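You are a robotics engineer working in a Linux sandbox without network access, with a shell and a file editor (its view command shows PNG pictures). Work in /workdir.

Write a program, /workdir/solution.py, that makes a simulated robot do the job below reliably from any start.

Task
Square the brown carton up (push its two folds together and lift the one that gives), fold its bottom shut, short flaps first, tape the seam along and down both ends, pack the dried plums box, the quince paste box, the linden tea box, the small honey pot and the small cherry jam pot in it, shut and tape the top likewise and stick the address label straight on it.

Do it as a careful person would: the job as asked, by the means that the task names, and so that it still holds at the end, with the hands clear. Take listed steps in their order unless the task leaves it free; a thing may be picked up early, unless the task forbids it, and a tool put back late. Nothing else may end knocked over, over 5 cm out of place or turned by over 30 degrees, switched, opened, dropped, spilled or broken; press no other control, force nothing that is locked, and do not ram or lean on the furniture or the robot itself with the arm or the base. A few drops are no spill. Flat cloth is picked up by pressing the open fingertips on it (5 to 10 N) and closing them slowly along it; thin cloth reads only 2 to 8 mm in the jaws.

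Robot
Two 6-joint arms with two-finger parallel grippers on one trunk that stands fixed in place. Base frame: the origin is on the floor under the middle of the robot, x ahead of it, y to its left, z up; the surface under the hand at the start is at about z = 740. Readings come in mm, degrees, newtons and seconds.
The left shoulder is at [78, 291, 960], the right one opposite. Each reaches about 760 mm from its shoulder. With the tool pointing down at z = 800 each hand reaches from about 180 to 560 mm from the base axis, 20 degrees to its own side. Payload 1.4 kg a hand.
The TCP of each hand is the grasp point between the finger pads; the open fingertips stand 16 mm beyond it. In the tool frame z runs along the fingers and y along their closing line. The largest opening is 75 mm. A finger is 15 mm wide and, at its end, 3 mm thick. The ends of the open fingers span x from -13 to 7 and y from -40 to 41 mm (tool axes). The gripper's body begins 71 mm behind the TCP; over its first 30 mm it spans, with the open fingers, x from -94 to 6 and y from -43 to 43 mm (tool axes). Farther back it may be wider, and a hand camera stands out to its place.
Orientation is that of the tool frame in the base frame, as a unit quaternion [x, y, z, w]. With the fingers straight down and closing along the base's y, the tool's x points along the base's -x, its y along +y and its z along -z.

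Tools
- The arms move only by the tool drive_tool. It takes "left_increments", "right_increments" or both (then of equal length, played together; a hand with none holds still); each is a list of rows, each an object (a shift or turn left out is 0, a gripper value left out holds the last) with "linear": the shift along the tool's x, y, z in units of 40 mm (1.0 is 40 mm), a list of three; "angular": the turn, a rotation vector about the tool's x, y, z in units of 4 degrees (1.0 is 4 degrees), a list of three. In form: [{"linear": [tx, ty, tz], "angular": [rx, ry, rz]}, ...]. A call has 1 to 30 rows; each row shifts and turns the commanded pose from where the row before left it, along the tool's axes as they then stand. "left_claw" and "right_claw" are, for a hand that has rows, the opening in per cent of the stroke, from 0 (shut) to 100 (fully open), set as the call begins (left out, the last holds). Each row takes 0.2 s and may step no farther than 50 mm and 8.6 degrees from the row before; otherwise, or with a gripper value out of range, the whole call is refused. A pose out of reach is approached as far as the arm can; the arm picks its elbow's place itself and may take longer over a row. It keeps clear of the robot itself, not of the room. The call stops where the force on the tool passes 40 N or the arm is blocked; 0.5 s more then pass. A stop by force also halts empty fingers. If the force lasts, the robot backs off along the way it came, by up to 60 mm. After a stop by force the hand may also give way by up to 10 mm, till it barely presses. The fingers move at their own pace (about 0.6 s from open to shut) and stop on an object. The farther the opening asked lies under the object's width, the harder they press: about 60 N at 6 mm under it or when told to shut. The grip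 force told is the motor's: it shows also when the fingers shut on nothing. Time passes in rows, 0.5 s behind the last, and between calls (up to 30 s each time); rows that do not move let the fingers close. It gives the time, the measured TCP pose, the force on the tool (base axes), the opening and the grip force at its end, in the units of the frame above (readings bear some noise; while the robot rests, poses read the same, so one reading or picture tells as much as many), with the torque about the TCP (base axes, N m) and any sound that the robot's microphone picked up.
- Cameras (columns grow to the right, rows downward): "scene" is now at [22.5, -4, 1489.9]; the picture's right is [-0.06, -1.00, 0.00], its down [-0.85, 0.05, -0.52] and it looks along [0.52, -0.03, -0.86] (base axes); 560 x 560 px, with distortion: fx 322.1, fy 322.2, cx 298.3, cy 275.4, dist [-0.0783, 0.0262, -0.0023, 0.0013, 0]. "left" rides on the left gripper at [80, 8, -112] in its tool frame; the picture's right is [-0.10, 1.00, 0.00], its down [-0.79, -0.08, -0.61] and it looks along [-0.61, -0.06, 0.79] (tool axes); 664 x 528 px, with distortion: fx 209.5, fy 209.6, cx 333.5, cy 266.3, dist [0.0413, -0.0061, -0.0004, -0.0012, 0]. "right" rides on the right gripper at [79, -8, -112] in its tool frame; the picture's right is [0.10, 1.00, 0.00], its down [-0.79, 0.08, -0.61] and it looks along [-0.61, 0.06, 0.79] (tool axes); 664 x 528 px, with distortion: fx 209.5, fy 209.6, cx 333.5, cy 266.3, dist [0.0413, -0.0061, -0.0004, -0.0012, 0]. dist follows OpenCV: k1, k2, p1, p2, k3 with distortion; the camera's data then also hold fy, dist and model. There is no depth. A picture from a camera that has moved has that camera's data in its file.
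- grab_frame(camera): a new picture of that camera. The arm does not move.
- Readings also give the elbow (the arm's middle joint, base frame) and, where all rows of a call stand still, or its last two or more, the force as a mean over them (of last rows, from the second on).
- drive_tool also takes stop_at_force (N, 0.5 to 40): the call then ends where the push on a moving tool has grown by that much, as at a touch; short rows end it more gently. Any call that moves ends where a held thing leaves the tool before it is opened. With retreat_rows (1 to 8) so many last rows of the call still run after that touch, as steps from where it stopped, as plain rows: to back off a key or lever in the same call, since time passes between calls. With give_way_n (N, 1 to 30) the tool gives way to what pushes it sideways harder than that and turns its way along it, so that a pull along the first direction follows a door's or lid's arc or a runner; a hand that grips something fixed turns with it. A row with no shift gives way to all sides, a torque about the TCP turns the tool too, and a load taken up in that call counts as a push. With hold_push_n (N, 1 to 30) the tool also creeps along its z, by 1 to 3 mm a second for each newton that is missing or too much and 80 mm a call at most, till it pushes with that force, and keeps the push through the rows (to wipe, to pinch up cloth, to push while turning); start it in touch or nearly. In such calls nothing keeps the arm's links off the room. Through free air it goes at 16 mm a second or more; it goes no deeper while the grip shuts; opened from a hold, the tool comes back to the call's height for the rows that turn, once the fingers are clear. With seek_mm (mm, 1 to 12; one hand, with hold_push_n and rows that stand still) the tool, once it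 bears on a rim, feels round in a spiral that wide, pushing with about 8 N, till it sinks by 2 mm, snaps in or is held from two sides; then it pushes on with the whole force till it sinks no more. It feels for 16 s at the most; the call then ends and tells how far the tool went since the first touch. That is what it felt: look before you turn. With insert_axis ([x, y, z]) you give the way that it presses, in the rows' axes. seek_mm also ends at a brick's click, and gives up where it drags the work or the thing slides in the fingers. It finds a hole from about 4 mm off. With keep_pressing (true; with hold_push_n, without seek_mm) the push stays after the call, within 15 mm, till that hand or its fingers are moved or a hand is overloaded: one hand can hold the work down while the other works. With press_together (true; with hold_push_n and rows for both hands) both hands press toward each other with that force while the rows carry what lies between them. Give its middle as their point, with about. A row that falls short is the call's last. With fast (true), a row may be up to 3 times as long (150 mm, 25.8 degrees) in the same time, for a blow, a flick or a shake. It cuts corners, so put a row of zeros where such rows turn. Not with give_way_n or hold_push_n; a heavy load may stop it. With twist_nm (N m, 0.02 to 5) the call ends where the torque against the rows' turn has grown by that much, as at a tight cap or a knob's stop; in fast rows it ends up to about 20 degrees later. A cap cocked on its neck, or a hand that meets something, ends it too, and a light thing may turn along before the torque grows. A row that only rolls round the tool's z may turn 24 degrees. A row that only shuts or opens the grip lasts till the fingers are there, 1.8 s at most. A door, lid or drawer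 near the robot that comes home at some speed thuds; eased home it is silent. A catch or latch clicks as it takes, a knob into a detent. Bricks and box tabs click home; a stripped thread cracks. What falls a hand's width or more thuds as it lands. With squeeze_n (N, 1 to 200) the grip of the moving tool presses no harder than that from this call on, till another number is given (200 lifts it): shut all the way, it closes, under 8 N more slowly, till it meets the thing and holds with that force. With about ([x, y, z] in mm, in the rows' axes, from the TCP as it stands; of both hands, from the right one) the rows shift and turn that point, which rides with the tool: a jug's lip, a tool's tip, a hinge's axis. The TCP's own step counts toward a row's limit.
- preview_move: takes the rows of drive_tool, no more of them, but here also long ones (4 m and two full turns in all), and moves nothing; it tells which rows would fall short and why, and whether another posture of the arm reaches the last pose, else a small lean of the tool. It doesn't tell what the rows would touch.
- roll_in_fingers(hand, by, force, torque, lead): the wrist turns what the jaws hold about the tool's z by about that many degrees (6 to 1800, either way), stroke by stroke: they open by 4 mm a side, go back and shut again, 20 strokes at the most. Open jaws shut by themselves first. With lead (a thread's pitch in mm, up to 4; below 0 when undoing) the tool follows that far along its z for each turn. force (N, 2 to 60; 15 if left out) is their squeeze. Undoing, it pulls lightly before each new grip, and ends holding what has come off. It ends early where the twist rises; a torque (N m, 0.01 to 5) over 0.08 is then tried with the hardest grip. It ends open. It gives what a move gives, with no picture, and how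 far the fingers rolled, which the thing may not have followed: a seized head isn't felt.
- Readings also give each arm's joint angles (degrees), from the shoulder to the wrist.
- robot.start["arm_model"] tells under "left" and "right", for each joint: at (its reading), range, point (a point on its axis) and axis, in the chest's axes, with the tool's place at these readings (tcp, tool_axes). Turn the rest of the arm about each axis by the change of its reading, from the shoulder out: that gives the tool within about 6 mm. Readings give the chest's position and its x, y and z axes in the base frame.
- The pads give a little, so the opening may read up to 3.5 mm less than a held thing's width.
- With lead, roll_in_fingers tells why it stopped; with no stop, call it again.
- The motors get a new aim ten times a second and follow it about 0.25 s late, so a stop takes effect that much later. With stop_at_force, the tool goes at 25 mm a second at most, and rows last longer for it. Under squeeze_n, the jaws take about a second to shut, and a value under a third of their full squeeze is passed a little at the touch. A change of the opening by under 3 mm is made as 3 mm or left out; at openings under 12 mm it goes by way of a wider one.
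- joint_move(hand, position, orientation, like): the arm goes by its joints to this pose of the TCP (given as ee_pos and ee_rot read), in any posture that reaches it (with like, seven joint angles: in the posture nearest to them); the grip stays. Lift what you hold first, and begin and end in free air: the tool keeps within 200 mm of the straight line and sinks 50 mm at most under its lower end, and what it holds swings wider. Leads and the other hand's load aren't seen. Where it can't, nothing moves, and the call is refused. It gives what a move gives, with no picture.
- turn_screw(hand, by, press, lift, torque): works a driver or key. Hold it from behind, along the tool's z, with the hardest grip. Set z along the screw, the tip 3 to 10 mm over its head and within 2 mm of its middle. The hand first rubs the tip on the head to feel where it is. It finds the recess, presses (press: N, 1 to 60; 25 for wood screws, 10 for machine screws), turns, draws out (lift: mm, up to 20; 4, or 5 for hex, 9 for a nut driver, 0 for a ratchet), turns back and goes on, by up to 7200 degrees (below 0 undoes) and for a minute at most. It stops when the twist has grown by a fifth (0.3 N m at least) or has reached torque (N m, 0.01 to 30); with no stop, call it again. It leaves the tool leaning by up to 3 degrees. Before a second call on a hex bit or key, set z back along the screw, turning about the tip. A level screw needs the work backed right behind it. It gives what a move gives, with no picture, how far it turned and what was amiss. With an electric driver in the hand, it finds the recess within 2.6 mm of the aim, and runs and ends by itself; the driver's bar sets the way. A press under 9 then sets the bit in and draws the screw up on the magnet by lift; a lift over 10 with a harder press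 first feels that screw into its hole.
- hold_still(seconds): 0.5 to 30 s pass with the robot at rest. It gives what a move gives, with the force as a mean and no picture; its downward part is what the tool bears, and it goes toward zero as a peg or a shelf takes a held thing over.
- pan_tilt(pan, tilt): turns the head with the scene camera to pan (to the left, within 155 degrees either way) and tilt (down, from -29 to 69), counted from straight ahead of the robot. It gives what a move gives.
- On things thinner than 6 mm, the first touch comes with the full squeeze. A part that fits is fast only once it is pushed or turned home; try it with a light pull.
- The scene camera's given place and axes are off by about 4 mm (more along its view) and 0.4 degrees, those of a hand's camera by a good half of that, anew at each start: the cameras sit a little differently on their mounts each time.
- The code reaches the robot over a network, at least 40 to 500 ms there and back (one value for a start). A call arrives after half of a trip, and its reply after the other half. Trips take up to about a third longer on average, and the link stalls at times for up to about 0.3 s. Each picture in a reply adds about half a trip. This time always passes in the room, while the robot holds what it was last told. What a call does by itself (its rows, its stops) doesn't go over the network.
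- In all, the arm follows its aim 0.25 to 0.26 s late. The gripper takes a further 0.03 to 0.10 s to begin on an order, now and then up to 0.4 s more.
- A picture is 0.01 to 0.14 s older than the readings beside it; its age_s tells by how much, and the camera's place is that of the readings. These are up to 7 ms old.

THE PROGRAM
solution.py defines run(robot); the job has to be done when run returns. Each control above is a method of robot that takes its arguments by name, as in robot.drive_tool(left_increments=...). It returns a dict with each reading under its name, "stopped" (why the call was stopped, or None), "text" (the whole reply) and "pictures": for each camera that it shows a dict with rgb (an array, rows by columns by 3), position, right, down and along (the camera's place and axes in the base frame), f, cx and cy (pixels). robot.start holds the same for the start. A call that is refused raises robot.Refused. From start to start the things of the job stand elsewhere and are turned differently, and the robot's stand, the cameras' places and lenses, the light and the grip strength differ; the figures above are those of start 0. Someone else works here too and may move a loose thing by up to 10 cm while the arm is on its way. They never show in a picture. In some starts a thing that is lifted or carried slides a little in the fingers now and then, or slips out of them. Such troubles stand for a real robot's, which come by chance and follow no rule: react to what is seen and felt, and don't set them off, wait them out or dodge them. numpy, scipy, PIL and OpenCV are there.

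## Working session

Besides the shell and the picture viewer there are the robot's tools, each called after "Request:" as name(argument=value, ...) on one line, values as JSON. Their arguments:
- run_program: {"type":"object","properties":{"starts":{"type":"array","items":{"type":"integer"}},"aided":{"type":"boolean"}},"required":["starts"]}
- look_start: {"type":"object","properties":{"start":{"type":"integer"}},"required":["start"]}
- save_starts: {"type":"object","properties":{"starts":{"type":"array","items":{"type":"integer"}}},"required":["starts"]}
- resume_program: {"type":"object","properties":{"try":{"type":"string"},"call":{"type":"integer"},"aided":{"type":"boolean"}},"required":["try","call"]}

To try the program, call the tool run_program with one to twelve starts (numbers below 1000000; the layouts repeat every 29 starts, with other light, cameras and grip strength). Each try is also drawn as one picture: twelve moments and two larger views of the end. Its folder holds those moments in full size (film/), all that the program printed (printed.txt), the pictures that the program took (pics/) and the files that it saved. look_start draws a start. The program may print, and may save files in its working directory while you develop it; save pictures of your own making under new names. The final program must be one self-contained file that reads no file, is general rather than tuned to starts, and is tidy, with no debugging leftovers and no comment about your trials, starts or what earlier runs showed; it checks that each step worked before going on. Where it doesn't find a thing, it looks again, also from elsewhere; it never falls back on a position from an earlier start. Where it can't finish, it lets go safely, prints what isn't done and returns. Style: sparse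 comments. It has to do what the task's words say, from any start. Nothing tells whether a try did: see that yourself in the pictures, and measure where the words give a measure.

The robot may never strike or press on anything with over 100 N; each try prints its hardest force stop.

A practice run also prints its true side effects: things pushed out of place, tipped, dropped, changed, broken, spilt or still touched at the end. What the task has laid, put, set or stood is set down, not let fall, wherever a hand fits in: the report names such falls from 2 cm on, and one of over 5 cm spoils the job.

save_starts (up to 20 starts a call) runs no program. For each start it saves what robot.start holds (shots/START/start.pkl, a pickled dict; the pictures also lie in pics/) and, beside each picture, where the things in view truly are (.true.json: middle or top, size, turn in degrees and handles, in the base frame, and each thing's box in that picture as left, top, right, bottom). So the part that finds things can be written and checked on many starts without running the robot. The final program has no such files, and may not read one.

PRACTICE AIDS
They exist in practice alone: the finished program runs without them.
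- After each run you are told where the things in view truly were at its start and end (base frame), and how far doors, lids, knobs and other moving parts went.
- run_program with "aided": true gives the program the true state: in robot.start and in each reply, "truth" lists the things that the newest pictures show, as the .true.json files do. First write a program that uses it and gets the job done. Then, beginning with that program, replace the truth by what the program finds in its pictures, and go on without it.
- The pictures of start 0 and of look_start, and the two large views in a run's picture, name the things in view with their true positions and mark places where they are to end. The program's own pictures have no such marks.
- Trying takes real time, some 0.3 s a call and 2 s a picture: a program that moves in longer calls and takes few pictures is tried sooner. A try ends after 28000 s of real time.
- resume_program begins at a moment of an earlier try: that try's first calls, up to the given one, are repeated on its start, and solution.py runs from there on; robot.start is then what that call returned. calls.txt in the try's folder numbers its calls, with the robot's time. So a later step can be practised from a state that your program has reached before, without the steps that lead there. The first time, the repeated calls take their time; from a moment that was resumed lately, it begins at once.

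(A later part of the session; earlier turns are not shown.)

```bash
cd /workdir; cat src/a_core.py src/b_motion.py
```

```text
import itertools
from contextlib import contextmanager, suppress
from functools import lru_cache

import cv2
import numpy as np
from scipy import ndimage
from scipy.spatial.transform import Rotation, Slerp

TABLE = 740.0
X, Y, Z = np.eye(3)
SIDES = ('left', 'right')
SIGN = {'left': 1, 'right': -1}
JOINTS = [0, 1, 3, 4, 5, 6]
STIFFNESS = np.array([80., 80, 80, 10, 10, 10])          # N m per radian
UPPER_ARM, FOREARM, HAND_LINK, ELBOW_KINK = 264., 252.2, 74., 13.76
WRIST = np.array([-44., 0, -166.3])                      # where the last two joint axes meet, in the tool frame
DEADBAND = np.array([.22, .9, .72, .7, .8, .58])         # degrees that friction holds a joint back
MOST_BIAS = np.array([2., 2.5, 2.5, 7, 7, 6])
MOST_LEAD = 11                                           # degrees; beyond it a resting arm counts as blocked
LINK_BALLS = 17


class Trouble(Exception):
    pass


# ---------------------------------------------------------------- geometry

def unit(v):
    return np.asarray(v, float) / np.linalg.norm(v)


def turn(axis, degrees):
    x, y, z = unit(axis)
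    cross, angle = np.array([[0, -z, y], [z, 0, -x], [-y, x, 0]]), np.radians(degrees)[..., None, None]
    return np.eye(3) + np.sin(angle) * cross + (1 - np.cos(angle)) * (cross @ cross)


def frame(place=(0, 0, 0), axes=np.eye(3)):
    pose = np.zeros((*np.broadcast_shapes(np.shape(place)[:-1], axes.shape[:-2]), 4, 4))
    pose[..., :3, :3], pose[..., :3, 3], pose[..., 3, 3] = axes, place, 1
    return pose


def xyz(x, y, z):
    return np.stack(np.broadcast_arrays(x, y, z), -1).astype(float)


def ways(*choices):
    """All combinations, as one array for each list of choices."""
    return np.array(list(itertools.product(*choices)), float).T


def apply(pose, points):
    return np.asarray(points, float) @ pose[:3, :3].T + pose[:3, 3]


def inverse(pose):
    return frame(-pose[:3, :3].T @ pose[:3, 3], pose[:3, :3].T)


def nudge(pose, step):
    """The pose shifted by step[:3] mm and turned in place by step[3:] degrees, in base axes."""
    return frame(pose[:3, 3] + step[:3], cv2.Rodrigues(np.radians(step[3:]))[0] @ pose[:3, :3])


def gap(a, b):
    """The step that nudges pose a to pose b."""
    spin = Rotation.from_matrix(b[:3, :3] @ a[:3, :3].T).as_rotvec(degrees=True)
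    return np.r_[b[:3, 3] - a[:3, 3], spin]


def pointing(along, closing):
    """Tool axes with the fingers along one direction, closing along another."""
    z = unit(along)
    y = unit(closing - z * (z @ closing))
    return np.c_[np.cross(y, z), y, z]


def line(a, b, mm=10., degrees=None):
    step = gap(a, b)
    count = max(1, np.linalg.norm(step[:3]) / mm, np.linalg.norm(step[3:]) / (degrees or min(7, mm / 3)))
    return [nudge(a, step * t) for t in np.linspace(0, 1, int(np.ceil(count)) + 1)[1:]]


def route(poses, mm=10., degrees=None):
    return [p for a, b in zip(poses, poses[1:]) for p in line(a, b, mm, degrees)]


def wrap(degrees, period=360.):
    return (degrees + period / 2) % period - period / 2


def heading(v):
    return np.degrees(np.arctan2(v[1], v[0]))


def level(degrees):
    return xyz(np.cos(np.radians(degrees)), np.sin(np.radians(degrees)), 0)


def stand(x, y, yaw, z=TABLE):
    return frame(xyz(x, y, z), turn(Z, yaw))


def spot(pose):
    return np.array([*pose[:2, 3], heading(pose[:3, 0])])


def grid(*axes):
    return np.stack(np.meshgrid(*axes, indexing='ij'), -1).astype(float).squeeze()


DOWN = pointing(-Z, Y)
TIP = np.array([-1., 0, 15])


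def tip_at(place, axes, point=TIP):
    return frame(place, axes) @ frame(-np.asarray(point, float))


def back(pose, mm):
    return pose @ frame(np.multiply.outer(mm, -Z))


def lifted(pose, mm):
    return frame(np.multiply.outer(mm, Z)) @ pose


# ---------------------------------------------------------------- arms

class Arm:
    """One arm. Poses and joint angles are true ones unless they are called read or sent."""

    def __init__(self, start, side):
        model = start['arm_model'][side]
        chest = frame(start['chest position'], Rotation.from_matrix(np.array(start['chest axes']).T).as_matrix())
        self.side = side
        self.zero = np.array(model['at'])[JOINTS]
        self.limits = np.array(model['range'])[JOINTS] + [2, -2]
        self.limits[2, 0] = 22
        self.points = apply(chest, np.array(model['point'])[JOINTS])
        self.axes = np.array([unit(chest[:3, :3] @ a) for a in np.array(model['axis'])[JOINTS]])
        self.tool = chest @ frame(model['tcp'], Rotation.from_matrix(np.array(model['tool_axes']).T).as_matrix())
        self.offset, self.base = np.zeros(6), np.eye(4)      # the calibration
        self.hold(None)
        self.read(start)
        self.asked = self.width
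        self.lens = inverse(self.read_pose) @ camera_pose(start['pictures'][side])
        self.reset()

    def hold(self, thing, grasp=np.eye(4)):
        """Notes what the hand holds; grasp is the tool's pose in the thing's frame."""
        self.thing, self.grasp, self.weight, self.middle, self.load = thing, grasp, 0., np.zeros(3), np.zeros((0, 4))
        if thing:
            self.weight, self.middle, self.load = thing.weight, apply(inverse(grasp), thing.middle), filling(moved(inverse(grasp), thing.body))

    @contextmanager
    def as_if(self, thing=None, grasp=None, **state):
        saved = dict(vars(self))
        if thing:
            self.hold(thing, grasp)
        vars(self).update(state)
        try:
            yield
        finally:
            vars(self).update(saved)

    def read(self, reply):
        self.read_pose = frame(reply[self.side + '_ee_pos'], Rotation.from_quat(reply[self.side + '_ee_rot']).as_matrix())
        self.read_q = np.array(reply[self.side + '_joint angles'])[JOINTS]
        self.width = reply[self.side + '_gripper_width']

    def reset(self):
        self.sent, self.sent_q = self.read_pose, self.read_q
        self.aim, self.rub, self.lead, self.bias = self.q, np.zeros(6), np.zeros(6), np.zeros(6)
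        self.anchored = False

    @property
    def q(self):
        return self.read_q + self.slack(self.read_q)

    @property
    def pose(self):
        return self.forward(self.q) @ inverse(self.nominal(self.read_q)) @ self.read_pose

    @property
    def goal(self):
        return self.forward(self.aim)

    def links(self, q):
        """Tool pose, joint places and joint axes for one or many sets of joint angles."""
        angles = np.radians(np.asarray(q) - self.zero)
        pose = np.broadcast_to(self.base, (*angles.shape[:-1], 4, 4)).copy()
        axes, place, points, directions = pose[..., :3, :3], pose[..., :3, 3], [], []
        for point, axis, angle in zip(self.points, self.axes, np.moveaxis(angles, -1, 0)):
            points.append(axes @ point + place)
            directions.append(axes @ axis)
            cross, angle = np.cross(np.eye(3), axis), angle[..., None, None]
            axes[:] = axes @ (np.eye(3) + np.sin(angle) * cross + (1 - np.cos(angle)) * (cross @ cross))
            place[:] = points[-1] - axes @ point
        return pose @ self.tool, np.stack(points, -2), np.stack(directions, -2)

    def forward(self, q):
        return self.links(q)[0]

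    def nominal(self, q):
        return inverse(self.base) @ self.forward(q)

    def slack(self, q):
        """How far the joints truly stand from their readings: their offsets, and the play and flex under the hand's weight."""
        pose, points, directions = self.links(q)
        middle = pose[..., None, :3, 3] + pose[..., None, :3, :3] @ [-35, 0, -120]
        torque = (np.cross(middle - points, -Z * .012) * directions).sum(-1)
        return self.offset + .18 * np.tanh(5 * torque) + 1.5 * torque / STIFFNESS

    def balls(self, q):
        """The room that hand, load and arm take, for each row of joint angles."""
        poses, points, directions = self.links(np.reshape(q, (-1, 6)))
        hand = np.vstack([hand_balls(self.width), self.load])
        centres = hand[:, :3] @ poses[:, :3, :3].transpose(0, 2, 1) + poses[:, None, :3, 3]
        wrist = poses[:, :3, 3] + poses[:, :3, :3] @ WRIST
        shoulder, elbow, knuckle = points[:, 1], points[:, 2], points[:, 3]
        side = directions[:, 1] * np.sign(np.cross(Z, wrist - points[:, 0])[:, None] @ directions[:, 1, :, None])[:, 0]
        kink = elbow + (knuckle - elbow) * .056 + np.cross(knuckle - elbow, side) * .231
        motor = np.cross(wrist - knuckle, side) / HAND_LINK * 60
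        bones = ((shoulder - Z * 40, elbow, 7), (kink, knuckle, 7), (knuckle + motor * .35, wrist + motor, 3))
        centres = np.concatenate([*[np.linspace(a, b, n, axis=1) for a, b, n in bones], centres], 1)
        radii = np.r_[np.repeat([42., 38, 35], [7, 7, 3]), hand[:, 3]]
        return np.concatenate([centres, np.broadcast_to(radii[:, None], (len(poses), len(radii), 1))], -1)

    def jacobian(self, q, point=(0, 0, 0)):
        pose, points, directions = self.links(q)
        point = apply(pose, point)
        return pose, np.vstack([np.cross(directions, point - points).T, directions.T])

    def joints(self, poses):
        """Joint angles for many poses, and how many degrees each pose is from the nearest limit."""
        poses = inverse(self.base) @ np.asarray(poses)
        axes = poses[..., :3, :3]
        wrist = poses[..., :3, 3] + axes @ WRIST - self.points[0] * [1, 1, 0]
        pan = np.arctan2(wrist[..., 1], wrist[..., 0])
        out = np.stack([np.cos(pan), np.sin(pan), 0 * pan], -1)
        side = np.cross(Z, out)
        along = axes[..., 2]
        dip = np.arctan2(-along[..., 2], (along * out).sum(-1))
        reach = np.hypot(wrist[..., 0], wrist[..., 1]) - 20 - HAND_LINK * np.cos(dip)
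        rise = wrist[..., 2] - self.points[1, 2] + HAND_LINK * np.sin(dip)
        span = np.hypot(reach, rise)
        bend = np.arccos(np.clip((span ** 2 - UPPER_ARM ** 2 - FOREARM ** 2) / (2 * UPPER_ARM * FOREARM), -1, 1))
        shoulder = np.arctan2(reach, rise) - np.arctan2(FOREARM * np.sin(bend), UPPER_ARM + FOREARM * np.cos(bend))
        below = -out * np.sin(dip)[..., None] - Z * np.cos(dip)[..., None]
        roll = np.arctan2(-(below * axes[..., 1]).sum(-1), (below * axes[..., 0]).sum(-1))
        sway = np.arcsin(np.clip((along * side).sum(-1), -1, 1))
        mirror = -SIGN[self.side]
        q = np.degrees(np.stack([pan * mirror, shoulder, bend, dip - shoulder - bend, -sway * mirror, roll * mirror], -1))
        q = wrap(q + [0, 0, ELBOW_KINK, 90 - ELBOW_KINK, 90, 0])
        read = q - self.offset
        return q, np.minimum(read - self.limits[:, 0], self.limits[:, 1] - read).min(-1)

    def solve(self, poses):
        """Joint angles for a pose or a path, or None where any of it is out of reach."""
        q, room = self.joints(poses)
        return q if room.min() >= 0 else None

    def give(self, q, force, point=(0, 0, 0)):
        """How far the command has to lead the joints to exert a force (and a torque, in N mm) at a point of the tool."""
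        return np.degrees(self.jacobian(q, point)[1][:len(force)].T @ force / 1000 / STIFFNESS)

    def correct(self, point=None, normal=None, gain=.7):
        """Adds the joints' error to the command, except for what a surface that the point bears on accounts for."""
        error = self.aim - self.q
        if normal is not None:
            lever = normal @ self.jacobian(self.q, point)[1][:3]
            error = error - lever / STIFFNESS * (lever @ error) / (lever @ (lever / STIFFNESS))
        self.bias = np.clip(self.bias + gain * error, -MOST_BIAS, MOST_BIAS)

    def rows(self, path, leads):
        """Rows for a joint path; the command runs ahead of each joint by its friction."""
        rows = []
        for q, lead in zip(path, leads):
            self.rub = np.clip(self.rub + (q - self.aim) / .15, -1, 1)
            self.aim, self.lead = q, lead
            if self.weight:
                lead = lead + self.give(q, Z * self.weight, self.middle)
            low, high = (self.limits + [-1.5, 1.5]).T
            self.sent_q = np.clip(q - self.slack(q) + lead + self.bias + self.rub * (DEADBAND + .15 * np.abs(lead)), low, high)
            steps = []
            for pose in line(self.sent, self.nominal(self.sent_q), 48, 8.4):
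                step = gap(self.sent, pose).reshape(2, 3) @ self.sent[:3, :3]
                steps.append({'linear': (step[0] / 40).tolist(), 'angular': (step[1] / 4).tolist()})
                self.sent = pose
            rows.append(steps)
        return rows


def camera_pose(picture):
    axes = np.c_[picture['right'], picture['down'], picture['along']]
    return frame(picture['position'], Rotation.from_matrix(axes).as_matrix())


# ---------------------------------------------------------------- room taken by the arms

def chain(a, b, radius, count):
    return np.c_[np.linspace(a, b, count), np.broadcast_to(radius, count)]


@lru_cache(maxsize=64)
def hand_balls(width):
    """The hand as balls (x, y, z, radius) in the tool frame."""
    parts = [chain([-44, 0, -105], [-44, 0, -185], 32, 4),
             chain([0, 0, -125], [70, 0, -122], 10, 5), chain([83, 0, -118], [83, 0, -118], 24, 1)]
    for y in (-30, -10, 10, 30):
        parts.append(chain([-7, y, -78], [-81, y, -78], 15, 5))
    parts += [chain([x, -38, -69], [x, 38, -69], 5, 5) for x in (2, -90)]
    for z, back, thick in ((13, -9, 3), (4, -14, 6), (-7, -23, 9), (-20, -35, 12), (-36, -57, 17), (-54, -94, 23)):
        r = thick / 2
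        for side in (-1, 1):
            y = side * (width / 2 + r)
            parts.append(chain([6 - r, y, z], [back + r, y, z], r, 3 + (z < -30) + (z < -50)))
    return np.vstack(parts)


def box_distance(balls, pose, half):
    reach = np.abs((balls[..., :3] - pose[:3, 3]) @ pose[:3, :3]) - half
    return np.linalg.norm(np.maximum(reach, 0), axis=-1) + np.minimum(reach.max(-1), 0) - balls[..., 3]


def ball_distance(a, b):
    between = np.linalg.norm(a[..., :, None, :3] - b[..., None, :, :3], axis=-1) - a[..., :, None, 3] - b[..., None, :, 3]
    return between.min((-1, -2))


def block(pose, size):
    return pose, np.asarray(size, float) / 2


def cuboid(low, high):
    return block(frame(np.add(low, high) / 2), np.subtract(high, low))


def moved(pose, blocks):
    return [(pose @ place, half) for place, half in blocks]


def filling(blocks):
    balls = []
    for pose, half in blocks:
        radius = half.min()
        centres = ways(*[np.linspace(radius - h, h - radius, int(np.ceil(1.3 * (h / radius - 1.2))) + 1) for h in half]).T
        balls.append(np.c_[apply(pose, centres), np.full(len(centres), radius + 2)])
    return np.vstack(balls)


BODY = [block(frame([31, 0, 872]), [208, 830, 40]), block(frame([-37, 0, 1200]), [90, 90, 700])]
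from a_core import *


# ---------------------------------------------------------------- moving

class Mover:
    """Both arms, and the blocks that free moves keep clear of."""

    def __init__(self, robot):
        self.robot, self.reply = robot, robot.start
        self.arms = {side: Arm(robot.start, side) for side in SIDES}
        self.left, self.right = self.arms['left'], self.arms['right']
        self.blocks = {'table': [block(frame([650, 0, TABLE - 50]), [800, 2000, 100])]}
        self.dice, self.sounds = np.random.default_rng(0), []

    def take(self, reply):
        self.reply = reply
        self.sounds += [sound for sound in ('rip', 'snap') for row in reply['text'].split('\n') if row.startswith('heard') and sound in row]
        for arm in self.arms.values():
            arm.read(reply)
        return reply

    def wait(self, seconds):
        self.take(self.robot.hold_still(seconds=seconds))

    def other(self, arm):
        return self.right if arm is self.left else self.left

    def self_room(self, arm, q):
        """The robot keeps clear of itself by its readings."""
        balls = arm.balls(q - arm.offset)
        balls[..., :3] = apply(inverse(arm.base), balls[..., :3])
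        body = np.min([box_distance(balls[:, 10:], *b).min(-1) for b in BODY], 0)
        return np.minimum(body - 31, ball_distance(balls[:, LINK_BALLS:], balls[:, :5]) - 15)

    def distance(self, balls, ignore=()):
        return np.min([box_distance(balls, *b).min(-1) for name, blocks in self.blocks.items() if name not in ignore for b in blocks], 0)

    def room(self, arm, q, margin=18):
        """For each row of joint angles, the clearance in mm beyond the margins."""
        balls, other = arm.balls(q), self.other(arm)
        return np.min([self.self_room(arm, q), ball_distance(balls, other.balls(other.aim)) - 35, self.distance(balls) - margin], 0)

    def drive(self, paths, leads=None, rest=2, preview=False, regardless=False, **options):
        """Plays joint paths, one for each arm that moves. With preview, it moves nothing and returns False if the robot objects."""
        count = max(map(len, paths.values())) + rest
        leads = {arm: padded((leads or {}).get(arm, [arm.lead]), count) for arm in paths}
        saved = {arm: dict(vars(arm)) for arm in paths}
        steps = {arm: arm.rows(padded(path, count), leads[arm]) for arm, path in paths.items()}
        rows = {arm: [] for arm in paths}
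        for i in range(count):
            longest = max(len(s[i]) for s in steps.values())
            for arm in paths:
                rows[arm] += steps[arm][i] + [{}] * (longest - len(steps[arm][i]))
        count = len(rows[arm])
        for i, part in enumerate(np.array_split(np.arange(count), -(-count // 30))):
            call = {arm.side + '_increments': [rows[arm][k] for k in part] for arm in paths}
            if preview and not i and 'fall short' in self.robot.preview_move(**call)['text']:
                for arm in paths:
                    vars(arm).update(saved[arm])
                return False
            reply = self.take(self.robot.drive_tool(**call, **options))
            if reply['stopped'] or 'out of reach' in reply['text']:
                for arm in self.arms.values():
                    arm.reset()
                if not (regardless and 'left the tool' in reply['text']):
                    raise Trouble(reply['stopped'] or 'an arm fell short of its path')
                done = sum(np.abs(np.array(padded(path, len(leads[arm]))) - arm.q).sum(1) for arm, path in paths.items()).argmin()
                return self.drive({arm: padded(path, len(leads[arm]))[done:] for arm, path in paths.items()},
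                                  {arm: leads[arm][done:] for arm in paths}, regardless=True)
        return True

    def anchor(self, arm):
        """Makes the robot's commanded pose known again; for a hand in free air."""
        arm.sent = arm.nominal(arm.sent_q)
        spin = Rotation.from_matrix(arm.sent[:3, :3]).as_quat()
        self.take(self.robot.joint_move(hand=arm.side, position=arm.sent[:3, 3].tolist(), orientation=spin.tolist()))
        arm.anchored = True

    def push(self, *moves, most=MOST_LEAD, **options):
        """Each move is (arm, poses) or (arm, poses, forces that the tool is to exert along them)."""
        paths, leads = {}, {}
        for arm, poses, *forces in moves:
            paths[arm] = arm.solve(poses)
            if paths[arm] is None:
                raise Trouble('the %s hand cannot reach along its path' % arm.side)
            forces = np.asarray(forces[0] if forces else np.zeros(3), float)
            forces = np.broadcast_to(forces, (len(poses), forces.shape[-1]))
            lead = np.array([arm.give(q, force) for q, force in zip(paths[arm], forces)])
            leads[arm] = lead * most / np.abs(lead).max(1, keepdims=True, initial=most)
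        return self.drive(paths, leads, **options)

    def slide(self, arm, *poses, mm=12, **options):
        return self.push((arm, route([arm.goal, *poses], mm)), **options)

    def roomier(self, arm, pose):
        """The nearest pose, from this one back or up, that leaves room for the errors of a free move."""
        behind, above = ways(range(0, 61, 12), range(0, 61, 12))
        poses = lifted(back(pose, behind), above)
        q, reach = arm.joints(poses)
        room = np.minimum(self.room(arm, q), 0) - 999 * (reach < 2) - 999 * (np.abs(q - q[0]).max(1) > 30)
        return poses[(room - (behind + above) / 20).argmax()]

    def travel(self, arm, goal, pace=6):
        """A free move around the known blocks, to joint angles."""
        start = self.roomier(arm, arm.goal)
        if not np.allclose(start, arm.goal):
            self.slide(arm, start)
        ends = np.minimum(self.room(arm, [arm.aim, goal]), 0)

        def free(a, b):
            path = joint_line(a, b, 2.5)
            near = np.linalg.norm(arm.forward(path)[:, None, :3, 3] - arm.forward([arm.aim, goal])[:, :3, 3], axis=-1)
            return (self.room(arm, path) >= np.minimum(ends - 3 + near / 8, 0).min(-1)).all()

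        for stops in self.detours(arm, goal, free):
            arm.bias = np.zeros(6)
            path = np.vstack([joint_line(a, b, pace) for a, b in zip(stops, stops[1:])])
            if self.drive({arm: path}, {arm: [np.zeros(6)]}, preview=True):
                return arm.anchored or self.anchor(arm)
        raise Trouble('no free way for the %s hand' % arm.side)

    def come(self, arm, pose):
        """To a pose in free air, exactly."""
        near = self.roomier(arm, pose)
        if arm.solve([pose, near]) is None:
            raise Trouble('the %s hand cannot reach a pose' % arm.side)
        self.travel(arm, arm.solve(near))
        self.settle(arm, 3)
        if not np.allclose(near, pose):
            self.slide(arm, pose)
        self.settle(arm, times=2)

    def detours(self, arm, goal, free):
        start = arm.aim
        if free(start, goal):
            yield [start, goal]
        spread = self.dice.normal(size=(500, 6)) * [14, 18, 20, 22, 15, 20] * self.dice.uniform(.3, 2, (500, 1))
        vias = start + (goal - start) * self.dice.uniform(size=(500, 1)) + spread + [0, -10, -8, 0, 0, 0]
        vias = np.clip(vias, *(arm.limits + arm.offset[:, None] + [3, -3]).T)
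        vias = vias[self.room(arm, vias) > 0]
        cost = sum(np.linalg.norm((vias - end) * [1.5, 1.5, 1, .7, .5, .3], axis=1) for end in (start, goal))
        outs, ins = [], []
        for via in vias[np.argsort(cost)]:
            leaves, arrives = free(start, via), free(via, goal)
            if leaves and arrives:
                yield [start, via, goal]
            outs += [via] * int(leaves)
            ins += [via] * int(arrives)
        for a, b in itertools.product(outs[:20], ins[:20]):
            if free(a, b):
                yield [start, a, b, goal]

    def grip(self, arm, mm, **options):
        self.take(self.robot.drive_tool(**{arm.side + '_increments': [{}], arm.side + '_claw': mm / .75}, **options))
        arm.asked, before = mm, mm
        for _ in range(6):
            if abs(arm.width - before) < .4:
                break
            before = arm.width
            self.wait(.5)
        return arm.width

    def settle(self, arm, mm=1.5, times=4):
        """Takes out what friction and sag have left of the error, in free air."""
        for _ in range(times):
            error = arm.aim - arm.q
            if np.linalg.norm(gap(arm.pose, arm.goal) * [1, 1, 1, 1.5, 1.5, 1.5]) < mm:
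                return
            off = np.abs(error) > .12
            turned = off & (arm.rub * error < 0)
            arm.bias = arm.bias + error * (off & ~turned) * .9
            arm.rub = np.where(off, np.sign(error), arm.rub)
            self.drive({arm: [arm.aim]}, rest=1)


def padded(rows, count):
    return list(rows) + [rows[-1]] * (count - len(rows))


def joint_line(a, b, degrees):
    return np.linspace(a, b, int(np.abs((b - a) * [1.3, 1.3, 1, .8, .8, .6]).max() / degrees) + 2)[1:]
```

```bash
cd /workdir; cat src/c_carton.py src/d_view.py
```

```text
from b_motion import *


# ---------------------------------------------------------------- the carton

HALF = np.array([111.7, 76.5, 50.5])      # to the middle of the card; x runs along the seam
FLAP, CARD = 75.5, 3.5
OUTSIDE = HALF + CARD / 2
ON_FLAPS, ON_BOTTOM = TABLE + HALF[2] + FLAP, TABLE + OUTSIDE[2]      # heights of its middle
SHORT_FLAPS, LONG_FLAPS = ((1, 0), (-1, 0)), ((0, 1), (0, -1))
FLAPS = SHORT_FLAPS + LONG_FLAPS
FOOT = [cuboid([-OUTSIDE[0], -OUTSIDE[1], 0], [OUTSIDE[0], OUTSIDE[1], 100])]


def flat_carton():
    """Seen with the long wall of its lower layer on the left; x runs from its bottom flaps to its top flaps."""
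    blocks = []
    for a, b, wall in (([-35, 1.75], [185, 1.75], 50.7), ([-185, 11], [35, 11], 50.7), ([35, 11], [185, 5.5], 47.2), ([-185, 7], [-35, 1.75], 47.2)):
        a, b = np.r_[0, a], np.r_[0, b]
        middle, width = frame((a + b) / 2, np.c_[X, unit(b - a), np.cross(X, unit(b - a))]), np.linalg.norm(b - a)
        blocks.append(block(middle, [2 * wall, width, CARD]))
        blocks += [block(middle @ frame(X * end * (wall + FLAP / 2)), [FLAP, width - 6, CARD]) for end in (-1, 1)]
    return blocks


FLAT, FLAT_FOOT = flat_carton(), [cuboid([-126, -185, 0], [126, 185, 8])]
LOWER_WALL = frame([0, 75, 0])      # in the frame of the flat carton


def tube(base, angle):
    """The carton lying on a long wall, whose middle is at base, and opened by this angle."""
    rise = turn(X, -angle) @ -Y * 2 * HALF[1]
    a, b = np.array([[0, HALF[0], CARD / 2], [0, -HALF[0], CARD / 2]])
    corners = [a, b, b + rise, a + rise]
    return [block(base @ frame((p + q) / 2, np.c_[X, unit(q - p), np.cross(X, unit(q - p))]), [2 * (HALF[2] + FLAP), np.linalg.norm(q - p), CARD])
            for p, q in zip(corners, corners[1:] + corners[:1])]


def flap_frame(box, flap, angle):
    """At an upper flap's hinge: x along it, y out of the flap's outer face, z toward its free edge."""
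    out = np.array([*flap, 0.])
    return box @ frame(out * HALF + Z * (HALF[2] - CARD * abs(flap[0])), np.c_[np.cross(out, Z), out, Z] @ turn(X, angle))


def panels(box, angles):
    """The walls, down to the table, and then the upper flaps as blocks."""
    walls, flaps = [], []
    for flap in FLAPS:
        width, hinge = 2 * HALF[abs(flap[0])], flap_frame(box, flap, 0)
        depth = hinge[2, 3] - TABLE
        walls.append(block(hinge @ frame([0, 0, -depth / 2]), [width + CARD, CARD, depth]))
        flaps.append(block(flap_frame(box, flap, angles[flap]) @ frame([0, 0, FLAP / 2]), [width - 7, CARD, FLAP]))
    return walls + flaps


def solid(box, above=0.):
    """The standing carton as one block, up to so far above its walls."""
    return moved(box, [cuboid([-OUTSIDE[0], -OUTSIDE[1], TABLE - box[2, 3]], OUTSIDE + Z * above)])
from c_carton import *


# ---------------------------------------------------------------- pictures

# hue, its spread, weakest and strongest colouring, darkest and lightest
TINTS = {'card': (-24, 24, .24, 1, -2.2, 1), 'red': (3, 16, .65, 9, -2.5, 1), 'orange': (-38, 14, .55, 9, -2, 1),
         'yellow': (-62, 20, .48, 9, -2, 1), 'purple': (50, 22, .42, 9, -2.2, .1), 'green': (-122, 32, .17, 9, -2, .1),
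         'white': (30, 55, .09, .3, .12, 9), 'slate': (78, 30, .17, .7, -2.6, -.45), 'table': (0, 999, -1, .1, -.7, .5)}


class View:
    """A picture with its camera's true pose. Colours are log ratios to the table's green: red/green, blue/green, green."""

    def __init__(self, picture, pose, balls=(), green=None):
        self.pose, self.tints = pose, {}
        self.focal, self.middle = np.array([picture['f'], picture['fy']]), np.array([picture['cx'], picture['cy']])
        self.dist = np.array(picture['dist'], float)
        self.rgb = cv2.GaussianBlur(np.asarray(picture['rgb'], np.float32), (0, 0), .6) + 6
        self.clear = np.ones(self.rgb.shape[:2], np.float32)
        self.hide(balls)
        red, mid, blue = np.log(self.rgb).transpose(2, 0, 1)
        colour = np.dstack([red - mid, blue - mid, mid])
        spots = grid(np.arange(380, 700, 8), np.arange(-500, 500, 8), TABLE)
        seen = self.at(colour, spots)[self.at(self.clear, spots, 0) > .9]
        seen = seen[(seen[:, 0] < 0) & (seen[:, 1] < 0) & (seen[:, :2].sum(1) < -.16) & (seen[:, 2] > 3.9)]
        self.green = np.median(seen, 0) if green is None or len(seen) > 600 else green
        self.colour = (colour - self.green).astype(np.float32)

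    def hide(self, balls):
        ring = np.radians(np.arange(0, 360, 30))
        for *centre, radius in balls:
            ray = centre - self.pose[:3, 3]
            if ray @ self.pose[:3, 2] > radius + np.linalg.norm(ray) * .35:
                across = pointing(ray, self.pose[:3, 1] + .1)[:, :2] * (radius + 3 + np.linalg.norm(ray) / 60)
                self.fill(self.clear, centre + np.c_[np.cos(ring), np.sin(ring)] @ across.T, 0)

    def fill(self, layer, points, value=1):
        corners = np.clip(self.project(points), -3000, 3000) * 16
        cv2.fillConvexPoly(layer, cv2.convexHull(corners.astype(np.int32)), value, shift=4)

    def project(self, points, pose=None):
        pose = self.pose if pose is None else pose
        v = (np.asarray(points, float) - pose[:3, 3]) @ pose[:3, :3]
        x, y = np.moveaxis(v[..., :2] / np.maximum(v[..., 2:], 1e-3), -1, 0)
        k1, k2, p1, p2, k3 = self.dist
        r = np.minimum(x * x + y * y, 5)
        bent = np.stack([x * k + 2 * p1 * x * y + p2 * (r + 2 * x * x), y * k + 2 * p2 * x * y + p1 * (r + 2 * y * y)], -1)
        return bent * self.focal + self.middle

    def read(self, layer, pixels, outside=np.nan):
        flat = np.clip(pixels, -9, 9999).astype(np.float32).reshape(-1, 2)
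        rows = np.pad(flat, ((0, 1024 - len(flat) % 1024), (0, 0))).reshape(-1, 1024, 2)
        values = cv2.remap(layer, rows, None, cv2.INTER_LINEAR, borderValue=(outside,) * 4)
        return values.reshape(-1, *layer.shape[2:])[:len(flat)].reshape(*pixels.shape[:-1], *layer.shape[2:])

    def at(self, layer, points, outside=np.nan):
        return self.read(layer, self.project(points), outside)

    def ground(self, pixels, height=TABLE):
        lens = np.array([[self.focal[0], 0, self.middle[0]], [0, self.focal[1], self.middle[1]], [0, 0, 1]])
        flat = cv2.undistortPoints(np.reshape(pixels, (-1, 1, 2)).astype(float), lens, self.dist)[:, 0]
        rays = np.c_[flat, np.ones(len(flat))] @ self.pose[:3, :3].T
        return self.pose[:3, 3] + rays * ((height - self.pose[2, 3]) / np.minimum(rays[:, 2], -1e-3))[:, None]

    def tint(self, name):
        """For each pixel, from 0 to 1, whether it has this colour."""
        if name == 'any':
            return 1 - self.tint('table')
        if name not in self.tints:
            hue, spread, weakest, strongest, darkest, lightest = TINTS[name]
            red, blue, light = self.colour.transpose(2, 0, 1)
            strength, off = np.hypot(red, blue), np.abs(wrap(np.degrees(np.arctan2(blue, red)) - hue))
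            tests = (spread - off) / 8, (strength - weakest) / .06, (strongest - strength) / .06, (light - darkest) / .2, (lightest - light) / .2
            self.tints[name] = np.clip(np.min(tests, 0) + .5, 0, 1).astype(np.float32)
        return self.tints[name]

    def cover(self, blocks):
        layer = np.zeros_like(self.clear)
        for pose, half in blocks:
            self.fill(layer, apply(pose, HULL * half))
        return layer


HULL = grid(*[[-1, 0, 1]] * 3).reshape(-1, 3)


# ---------------------------------------------------------------- fitting blocks to pictures

def struck(blocks, eye, targets, depth):
    """Whether the rays from the eye toward the targets meet a block within so many times their length."""
    hit = np.zeros(len(targets), bool)
    for pose, half in blocks:
        axes = np.linalg.inv(pose[:3, :3]).T
        start, rays = (eye - pose[:3, 3]) @ axes, (targets - eye) @ axes + 1e-9
        ends = np.array([-half - start, half - start])[:, None] / rays
        enter, leave = ends.min(0).max(1), ends.max(0).min(1)
        hit |= (enter < leave) & (enter < depth) & (leave > 0)
    return hit


def outline(blocks, eye, step):
    """Points on the blocks' visible contours: place, direction, outward normal, block, and whether only background lies beyond."""
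    rows = []
    for index, (pose, half) in enumerate(blocks):
        seen = np.linalg.solve(pose[:3, :3], eye - pose[:3, 3])
        for k, a, b in itertools.product(np.flatnonzero(half > 4), (-1, 1), (-1, 1)):
            i, j = (k + 1) % 3, (k + 2) % 3
            if (a * seen[i] > half[i]) != (b * seen[j] > half[j]):
                count = max(1, int(2 * half[k] / step))
                corner = a * half[i] * pose[:3, i] + b * half[j] * pose[:3, j]
                normal = unit(np.cross(pose[:3, k], pose[:3, 3] + corner - eye))
                normal *= np.sign(normal @ (a * pose[:3, i] + b * pose[:3, j]))
                places = pose[:3, 3] + corner + np.outer((np.arange(count) + .5) / count * 2 - 1, half[k] * pose[:3, k])
                rows.append(np.c_[places, np.tile([*pose[:3, k], *normal, index], (count, 1))])
    rows = np.vstack(rows)
    rows = rows[~struck(blocks, eye, rows[:, :3] + rows[:, 6:9] * .4, 1.008)]
    places, normals = rows[:, :3], rows[:, 6:9]
    free = ~np.any([struck(blocks, eye, places + normals * out, np.inf) for out in (.4, 4, 8)], 0)
    return places, rows[:, 3:6], normals, rows[:, 9].astype(int), free


def stretched(blocks):
    return np.array([pose * np.r_[half, 1] for pose, half in blocks])


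def find_edges(view, blocks, tint, reach, step=8, inner=False):
    """Looks across the contours for the picture's edges. Returns block, place in it, pixel and normal of each, and the share found."""
    places, along, out, owner, free = outline(blocks, view.pose[:3, 3], step)
    pixels = view.project(places)
    normals = (view.project(places + along) - pixels) @ [[0, 1], [-1, 0]]
    normals /= np.linalg.norm(normals, axis=1, keepdims=True) + 1e-9
    normals *= np.sign(((view.project(places + out) - pixels) * normals).sum(1, keepdims=True))
    shifts = np.arange(-reach - 2.5, reach + 2.6, .5)
    spots = pixels[:, None] + shifts[:, None] * normals[:, None]
    member, rgb = view.read(view.tint(tint), spots, 0), view.read(view.rgb, spots, 0)
    clear = ndimage.minimum_filter1d(view.read(view.clear, spots, 0), 11)[:, 5:-5] > .9
    change = rgb[:, 6:-4] - rgb[:, 4:-6]
    inside, beyond = np.maximum(member[:, :-10], member[:, 2:-8]), member[:, 10:]
    contrast = np.linalg.norm(change, axis=-1)
    rim = (inside > .5) & (beyond < .5)
    hue = np.linalg.norm(change - change.mean(-1, keepdims=True), axis=-1)
    facing = np.array([abs(pose[:3, half.argmin()] @ unit(pose[:3, 3] - view.pose[:3, 3])) > .3 for pose, half in blocks])
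    strength = np.where(free[:, None], rim * (hue + contrast * .1) * 4, inner * facing[owner, None] * (inside > .5) * contrast) * clear
    best = (strength * (1 - .3 * (shifts[5:-5] / reach) ** 2)).argmax(1)
    top = strength[np.arange(len(best)), best]
    weights = np.clip(strength - top[:, None] * .6, 0, None) * (np.abs(np.arange(strength.shape[1]) - best[:, None]) <= 3)
    pixels = pixels + normals * (weights @ shifts[5:-5] / (weights.sum(1) + 1e-9))[:, None]
    visible = clear[:, int(2 * reach)] & ((places - view.pose[:3, 3]) @ view.pose[:3, 2] > 20)
    found = (top > 8) & visible
    local = np.einsum('nij,nj->ni', np.linalg.inv(stretched(blocks))[owner, :3], np.c_[places, np.ones(len(places))])
    return owner[found], local[found], pixels[found], normals[found], (found & free).sum() / ((visible & free).sum() + 3)


def fit(views, model, guess, spread, tint, reaches=(10, 6, 4, 3, 2), cameras=None, worth=40, **options):
    """Adjusts the values from which model makes blocks (and cameras the views' poses). Also gives the share of the outline that matches."""
    guess = np.array(guess, float)
    values, spread = guess.copy(), np.broadcast_to(spread, guess.shape)

    def errors(values):
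        poses = stretched(model(values))
        parts = []
        for view, camera, (owner, local, pixels, normals, _) in zip(views, cameras(values) if cameras else [None] * len(views), edges):
            places = np.einsum('nij,nj->ni', poses[owner, :3, :3], local) + poses[owner, :3, 3]
            parts.append(((view.project(places, camera) - pixels) * normals).sum(1))
        return np.concatenate(parts)

    for reach in reaches:
        edges = [find_edges(view, model(values), tint, reach, **options) for view in views]
        counts = [len(found[0]) for found in edges]
        trust = np.repeat(np.minimum(1, worth / (np.array(counts) + 1)), counts) / max(.7, reach / 4) ** 2
        error = errors(values)
        slopes = np.transpose([errors(values + step) - error for step in np.diag(spread / 100)]) * 100
        change, pull = np.zeros(len(values)), (values - guess) / spread
        for scale in (.6, .35, .25):
            weighted = slopes.T * trust / (1 + ((error + slopes @ change) / max(.7, reach * scale)) ** 2) ** 2
            change = -np.linalg.solve(weighted @ slopes + np.eye(len(values)), weighted @ error + pull)
        values = values + change * spread
        for view, camera in zip(views, cameras(values) if cameras else ()):
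            view.pose = camera
    close = np.mean(np.abs(errors(values)) < 1.5) if sum(counts) else 0
    return values, close * np.mean([found[-1] for found in edges])


def misses(view, blocks, tint):
    """How many points of the contours have no edge in the picture."""
    places, _, out, _, free = outline(blocks, view.pose[:3, 3], 6)
    pixels = view.project(places)
    normals = view.project(places + out) - pixels
    spots = pixels[:, None] + np.arange(-3, 4)[:, None] * (normals / (np.linalg.norm(normals, axis=1, keepdims=True) + 1e-9))[:, None]
    member, light = view.read(view.tint(tint), spots, 0), view.read(view.colour, spots, 0)[..., 2]
    step = np.abs(light[:, 3:-1] - light[:, 1:-3]).max(1)
    edge = member[:, :2].max(1) * np.where(free, 1 - member[:, -1], np.minimum(step / .25, 1))
    return (1 - edge) @ (view.read(view.clear, spots, 0).min(1) > .9)


def search(view, blocks, tint, middle, spread, step, yaws, beyond=None):
    """The best (match, x, y, yaw) on a grid for blocks on the table: the colour just inside their outline and not just outside."""
    offsets = np.arange(-spread, spread + 1, step)
    shifts, best = grid(offsets, offsets, 0).reshape(-1, 1, 3), (-1, 0, 0, 0)
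    member, other = view.tint(tint), view.tint(beyond) if beyond else 1 - view.tint(tint)
    for yaw in yaws:
        places, _, out, _, free = outline(moved(stand(*middle, yaw), blocks), view.pose[:3, 3], max(6, step))
        inner, outer = (view.project(places[free] + out[free] * side * max(4, step * .8) + shifts) for side in (-1, 1))
        clear = view.read(view.clear, inner, 0) * view.read(view.clear, outer, 0)
        match = (view.read(member, inner, 0) * view.read(other, outer, 0) * clear).sum(1) / (.8 * clear.sum(1) + .2 * free.sum() + 1)
        best = max(best, (match.max(), *(middle + shifts[match.argmax(), 0, :2]), yaw))
    return best


def patches(view, tint, least, height, region=None):
    """Middles of the colour's patches of at least so many square mm, on the plane at that height; the largest first."""
    mask = ((view.tint(tint) * view.clear > .5) * (1 if region is None else region)).astype(np.uint8)
    found = []
    for contour in cv2.findContours(cv2.morphologyEx(mask, cv2.MORPH_CLOSE, np.ones((3, 3))), cv2.RETR_EXTERNAL, cv2.CHAIN_APPROX_NONE)[0]:
        hull = cv2.convexHull(view.ground(contour, height)[:, :2].astype(np.float32))
        moments = cv2.moments(hull)
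        if moments['m00'] > least:
            found.append((moments['m00'], np.array([moments['m10'], moments['m01']]) / moments['m00'], hull[:, 0]))
    return sorted(found, key=lambda patch: -patch[0])
```

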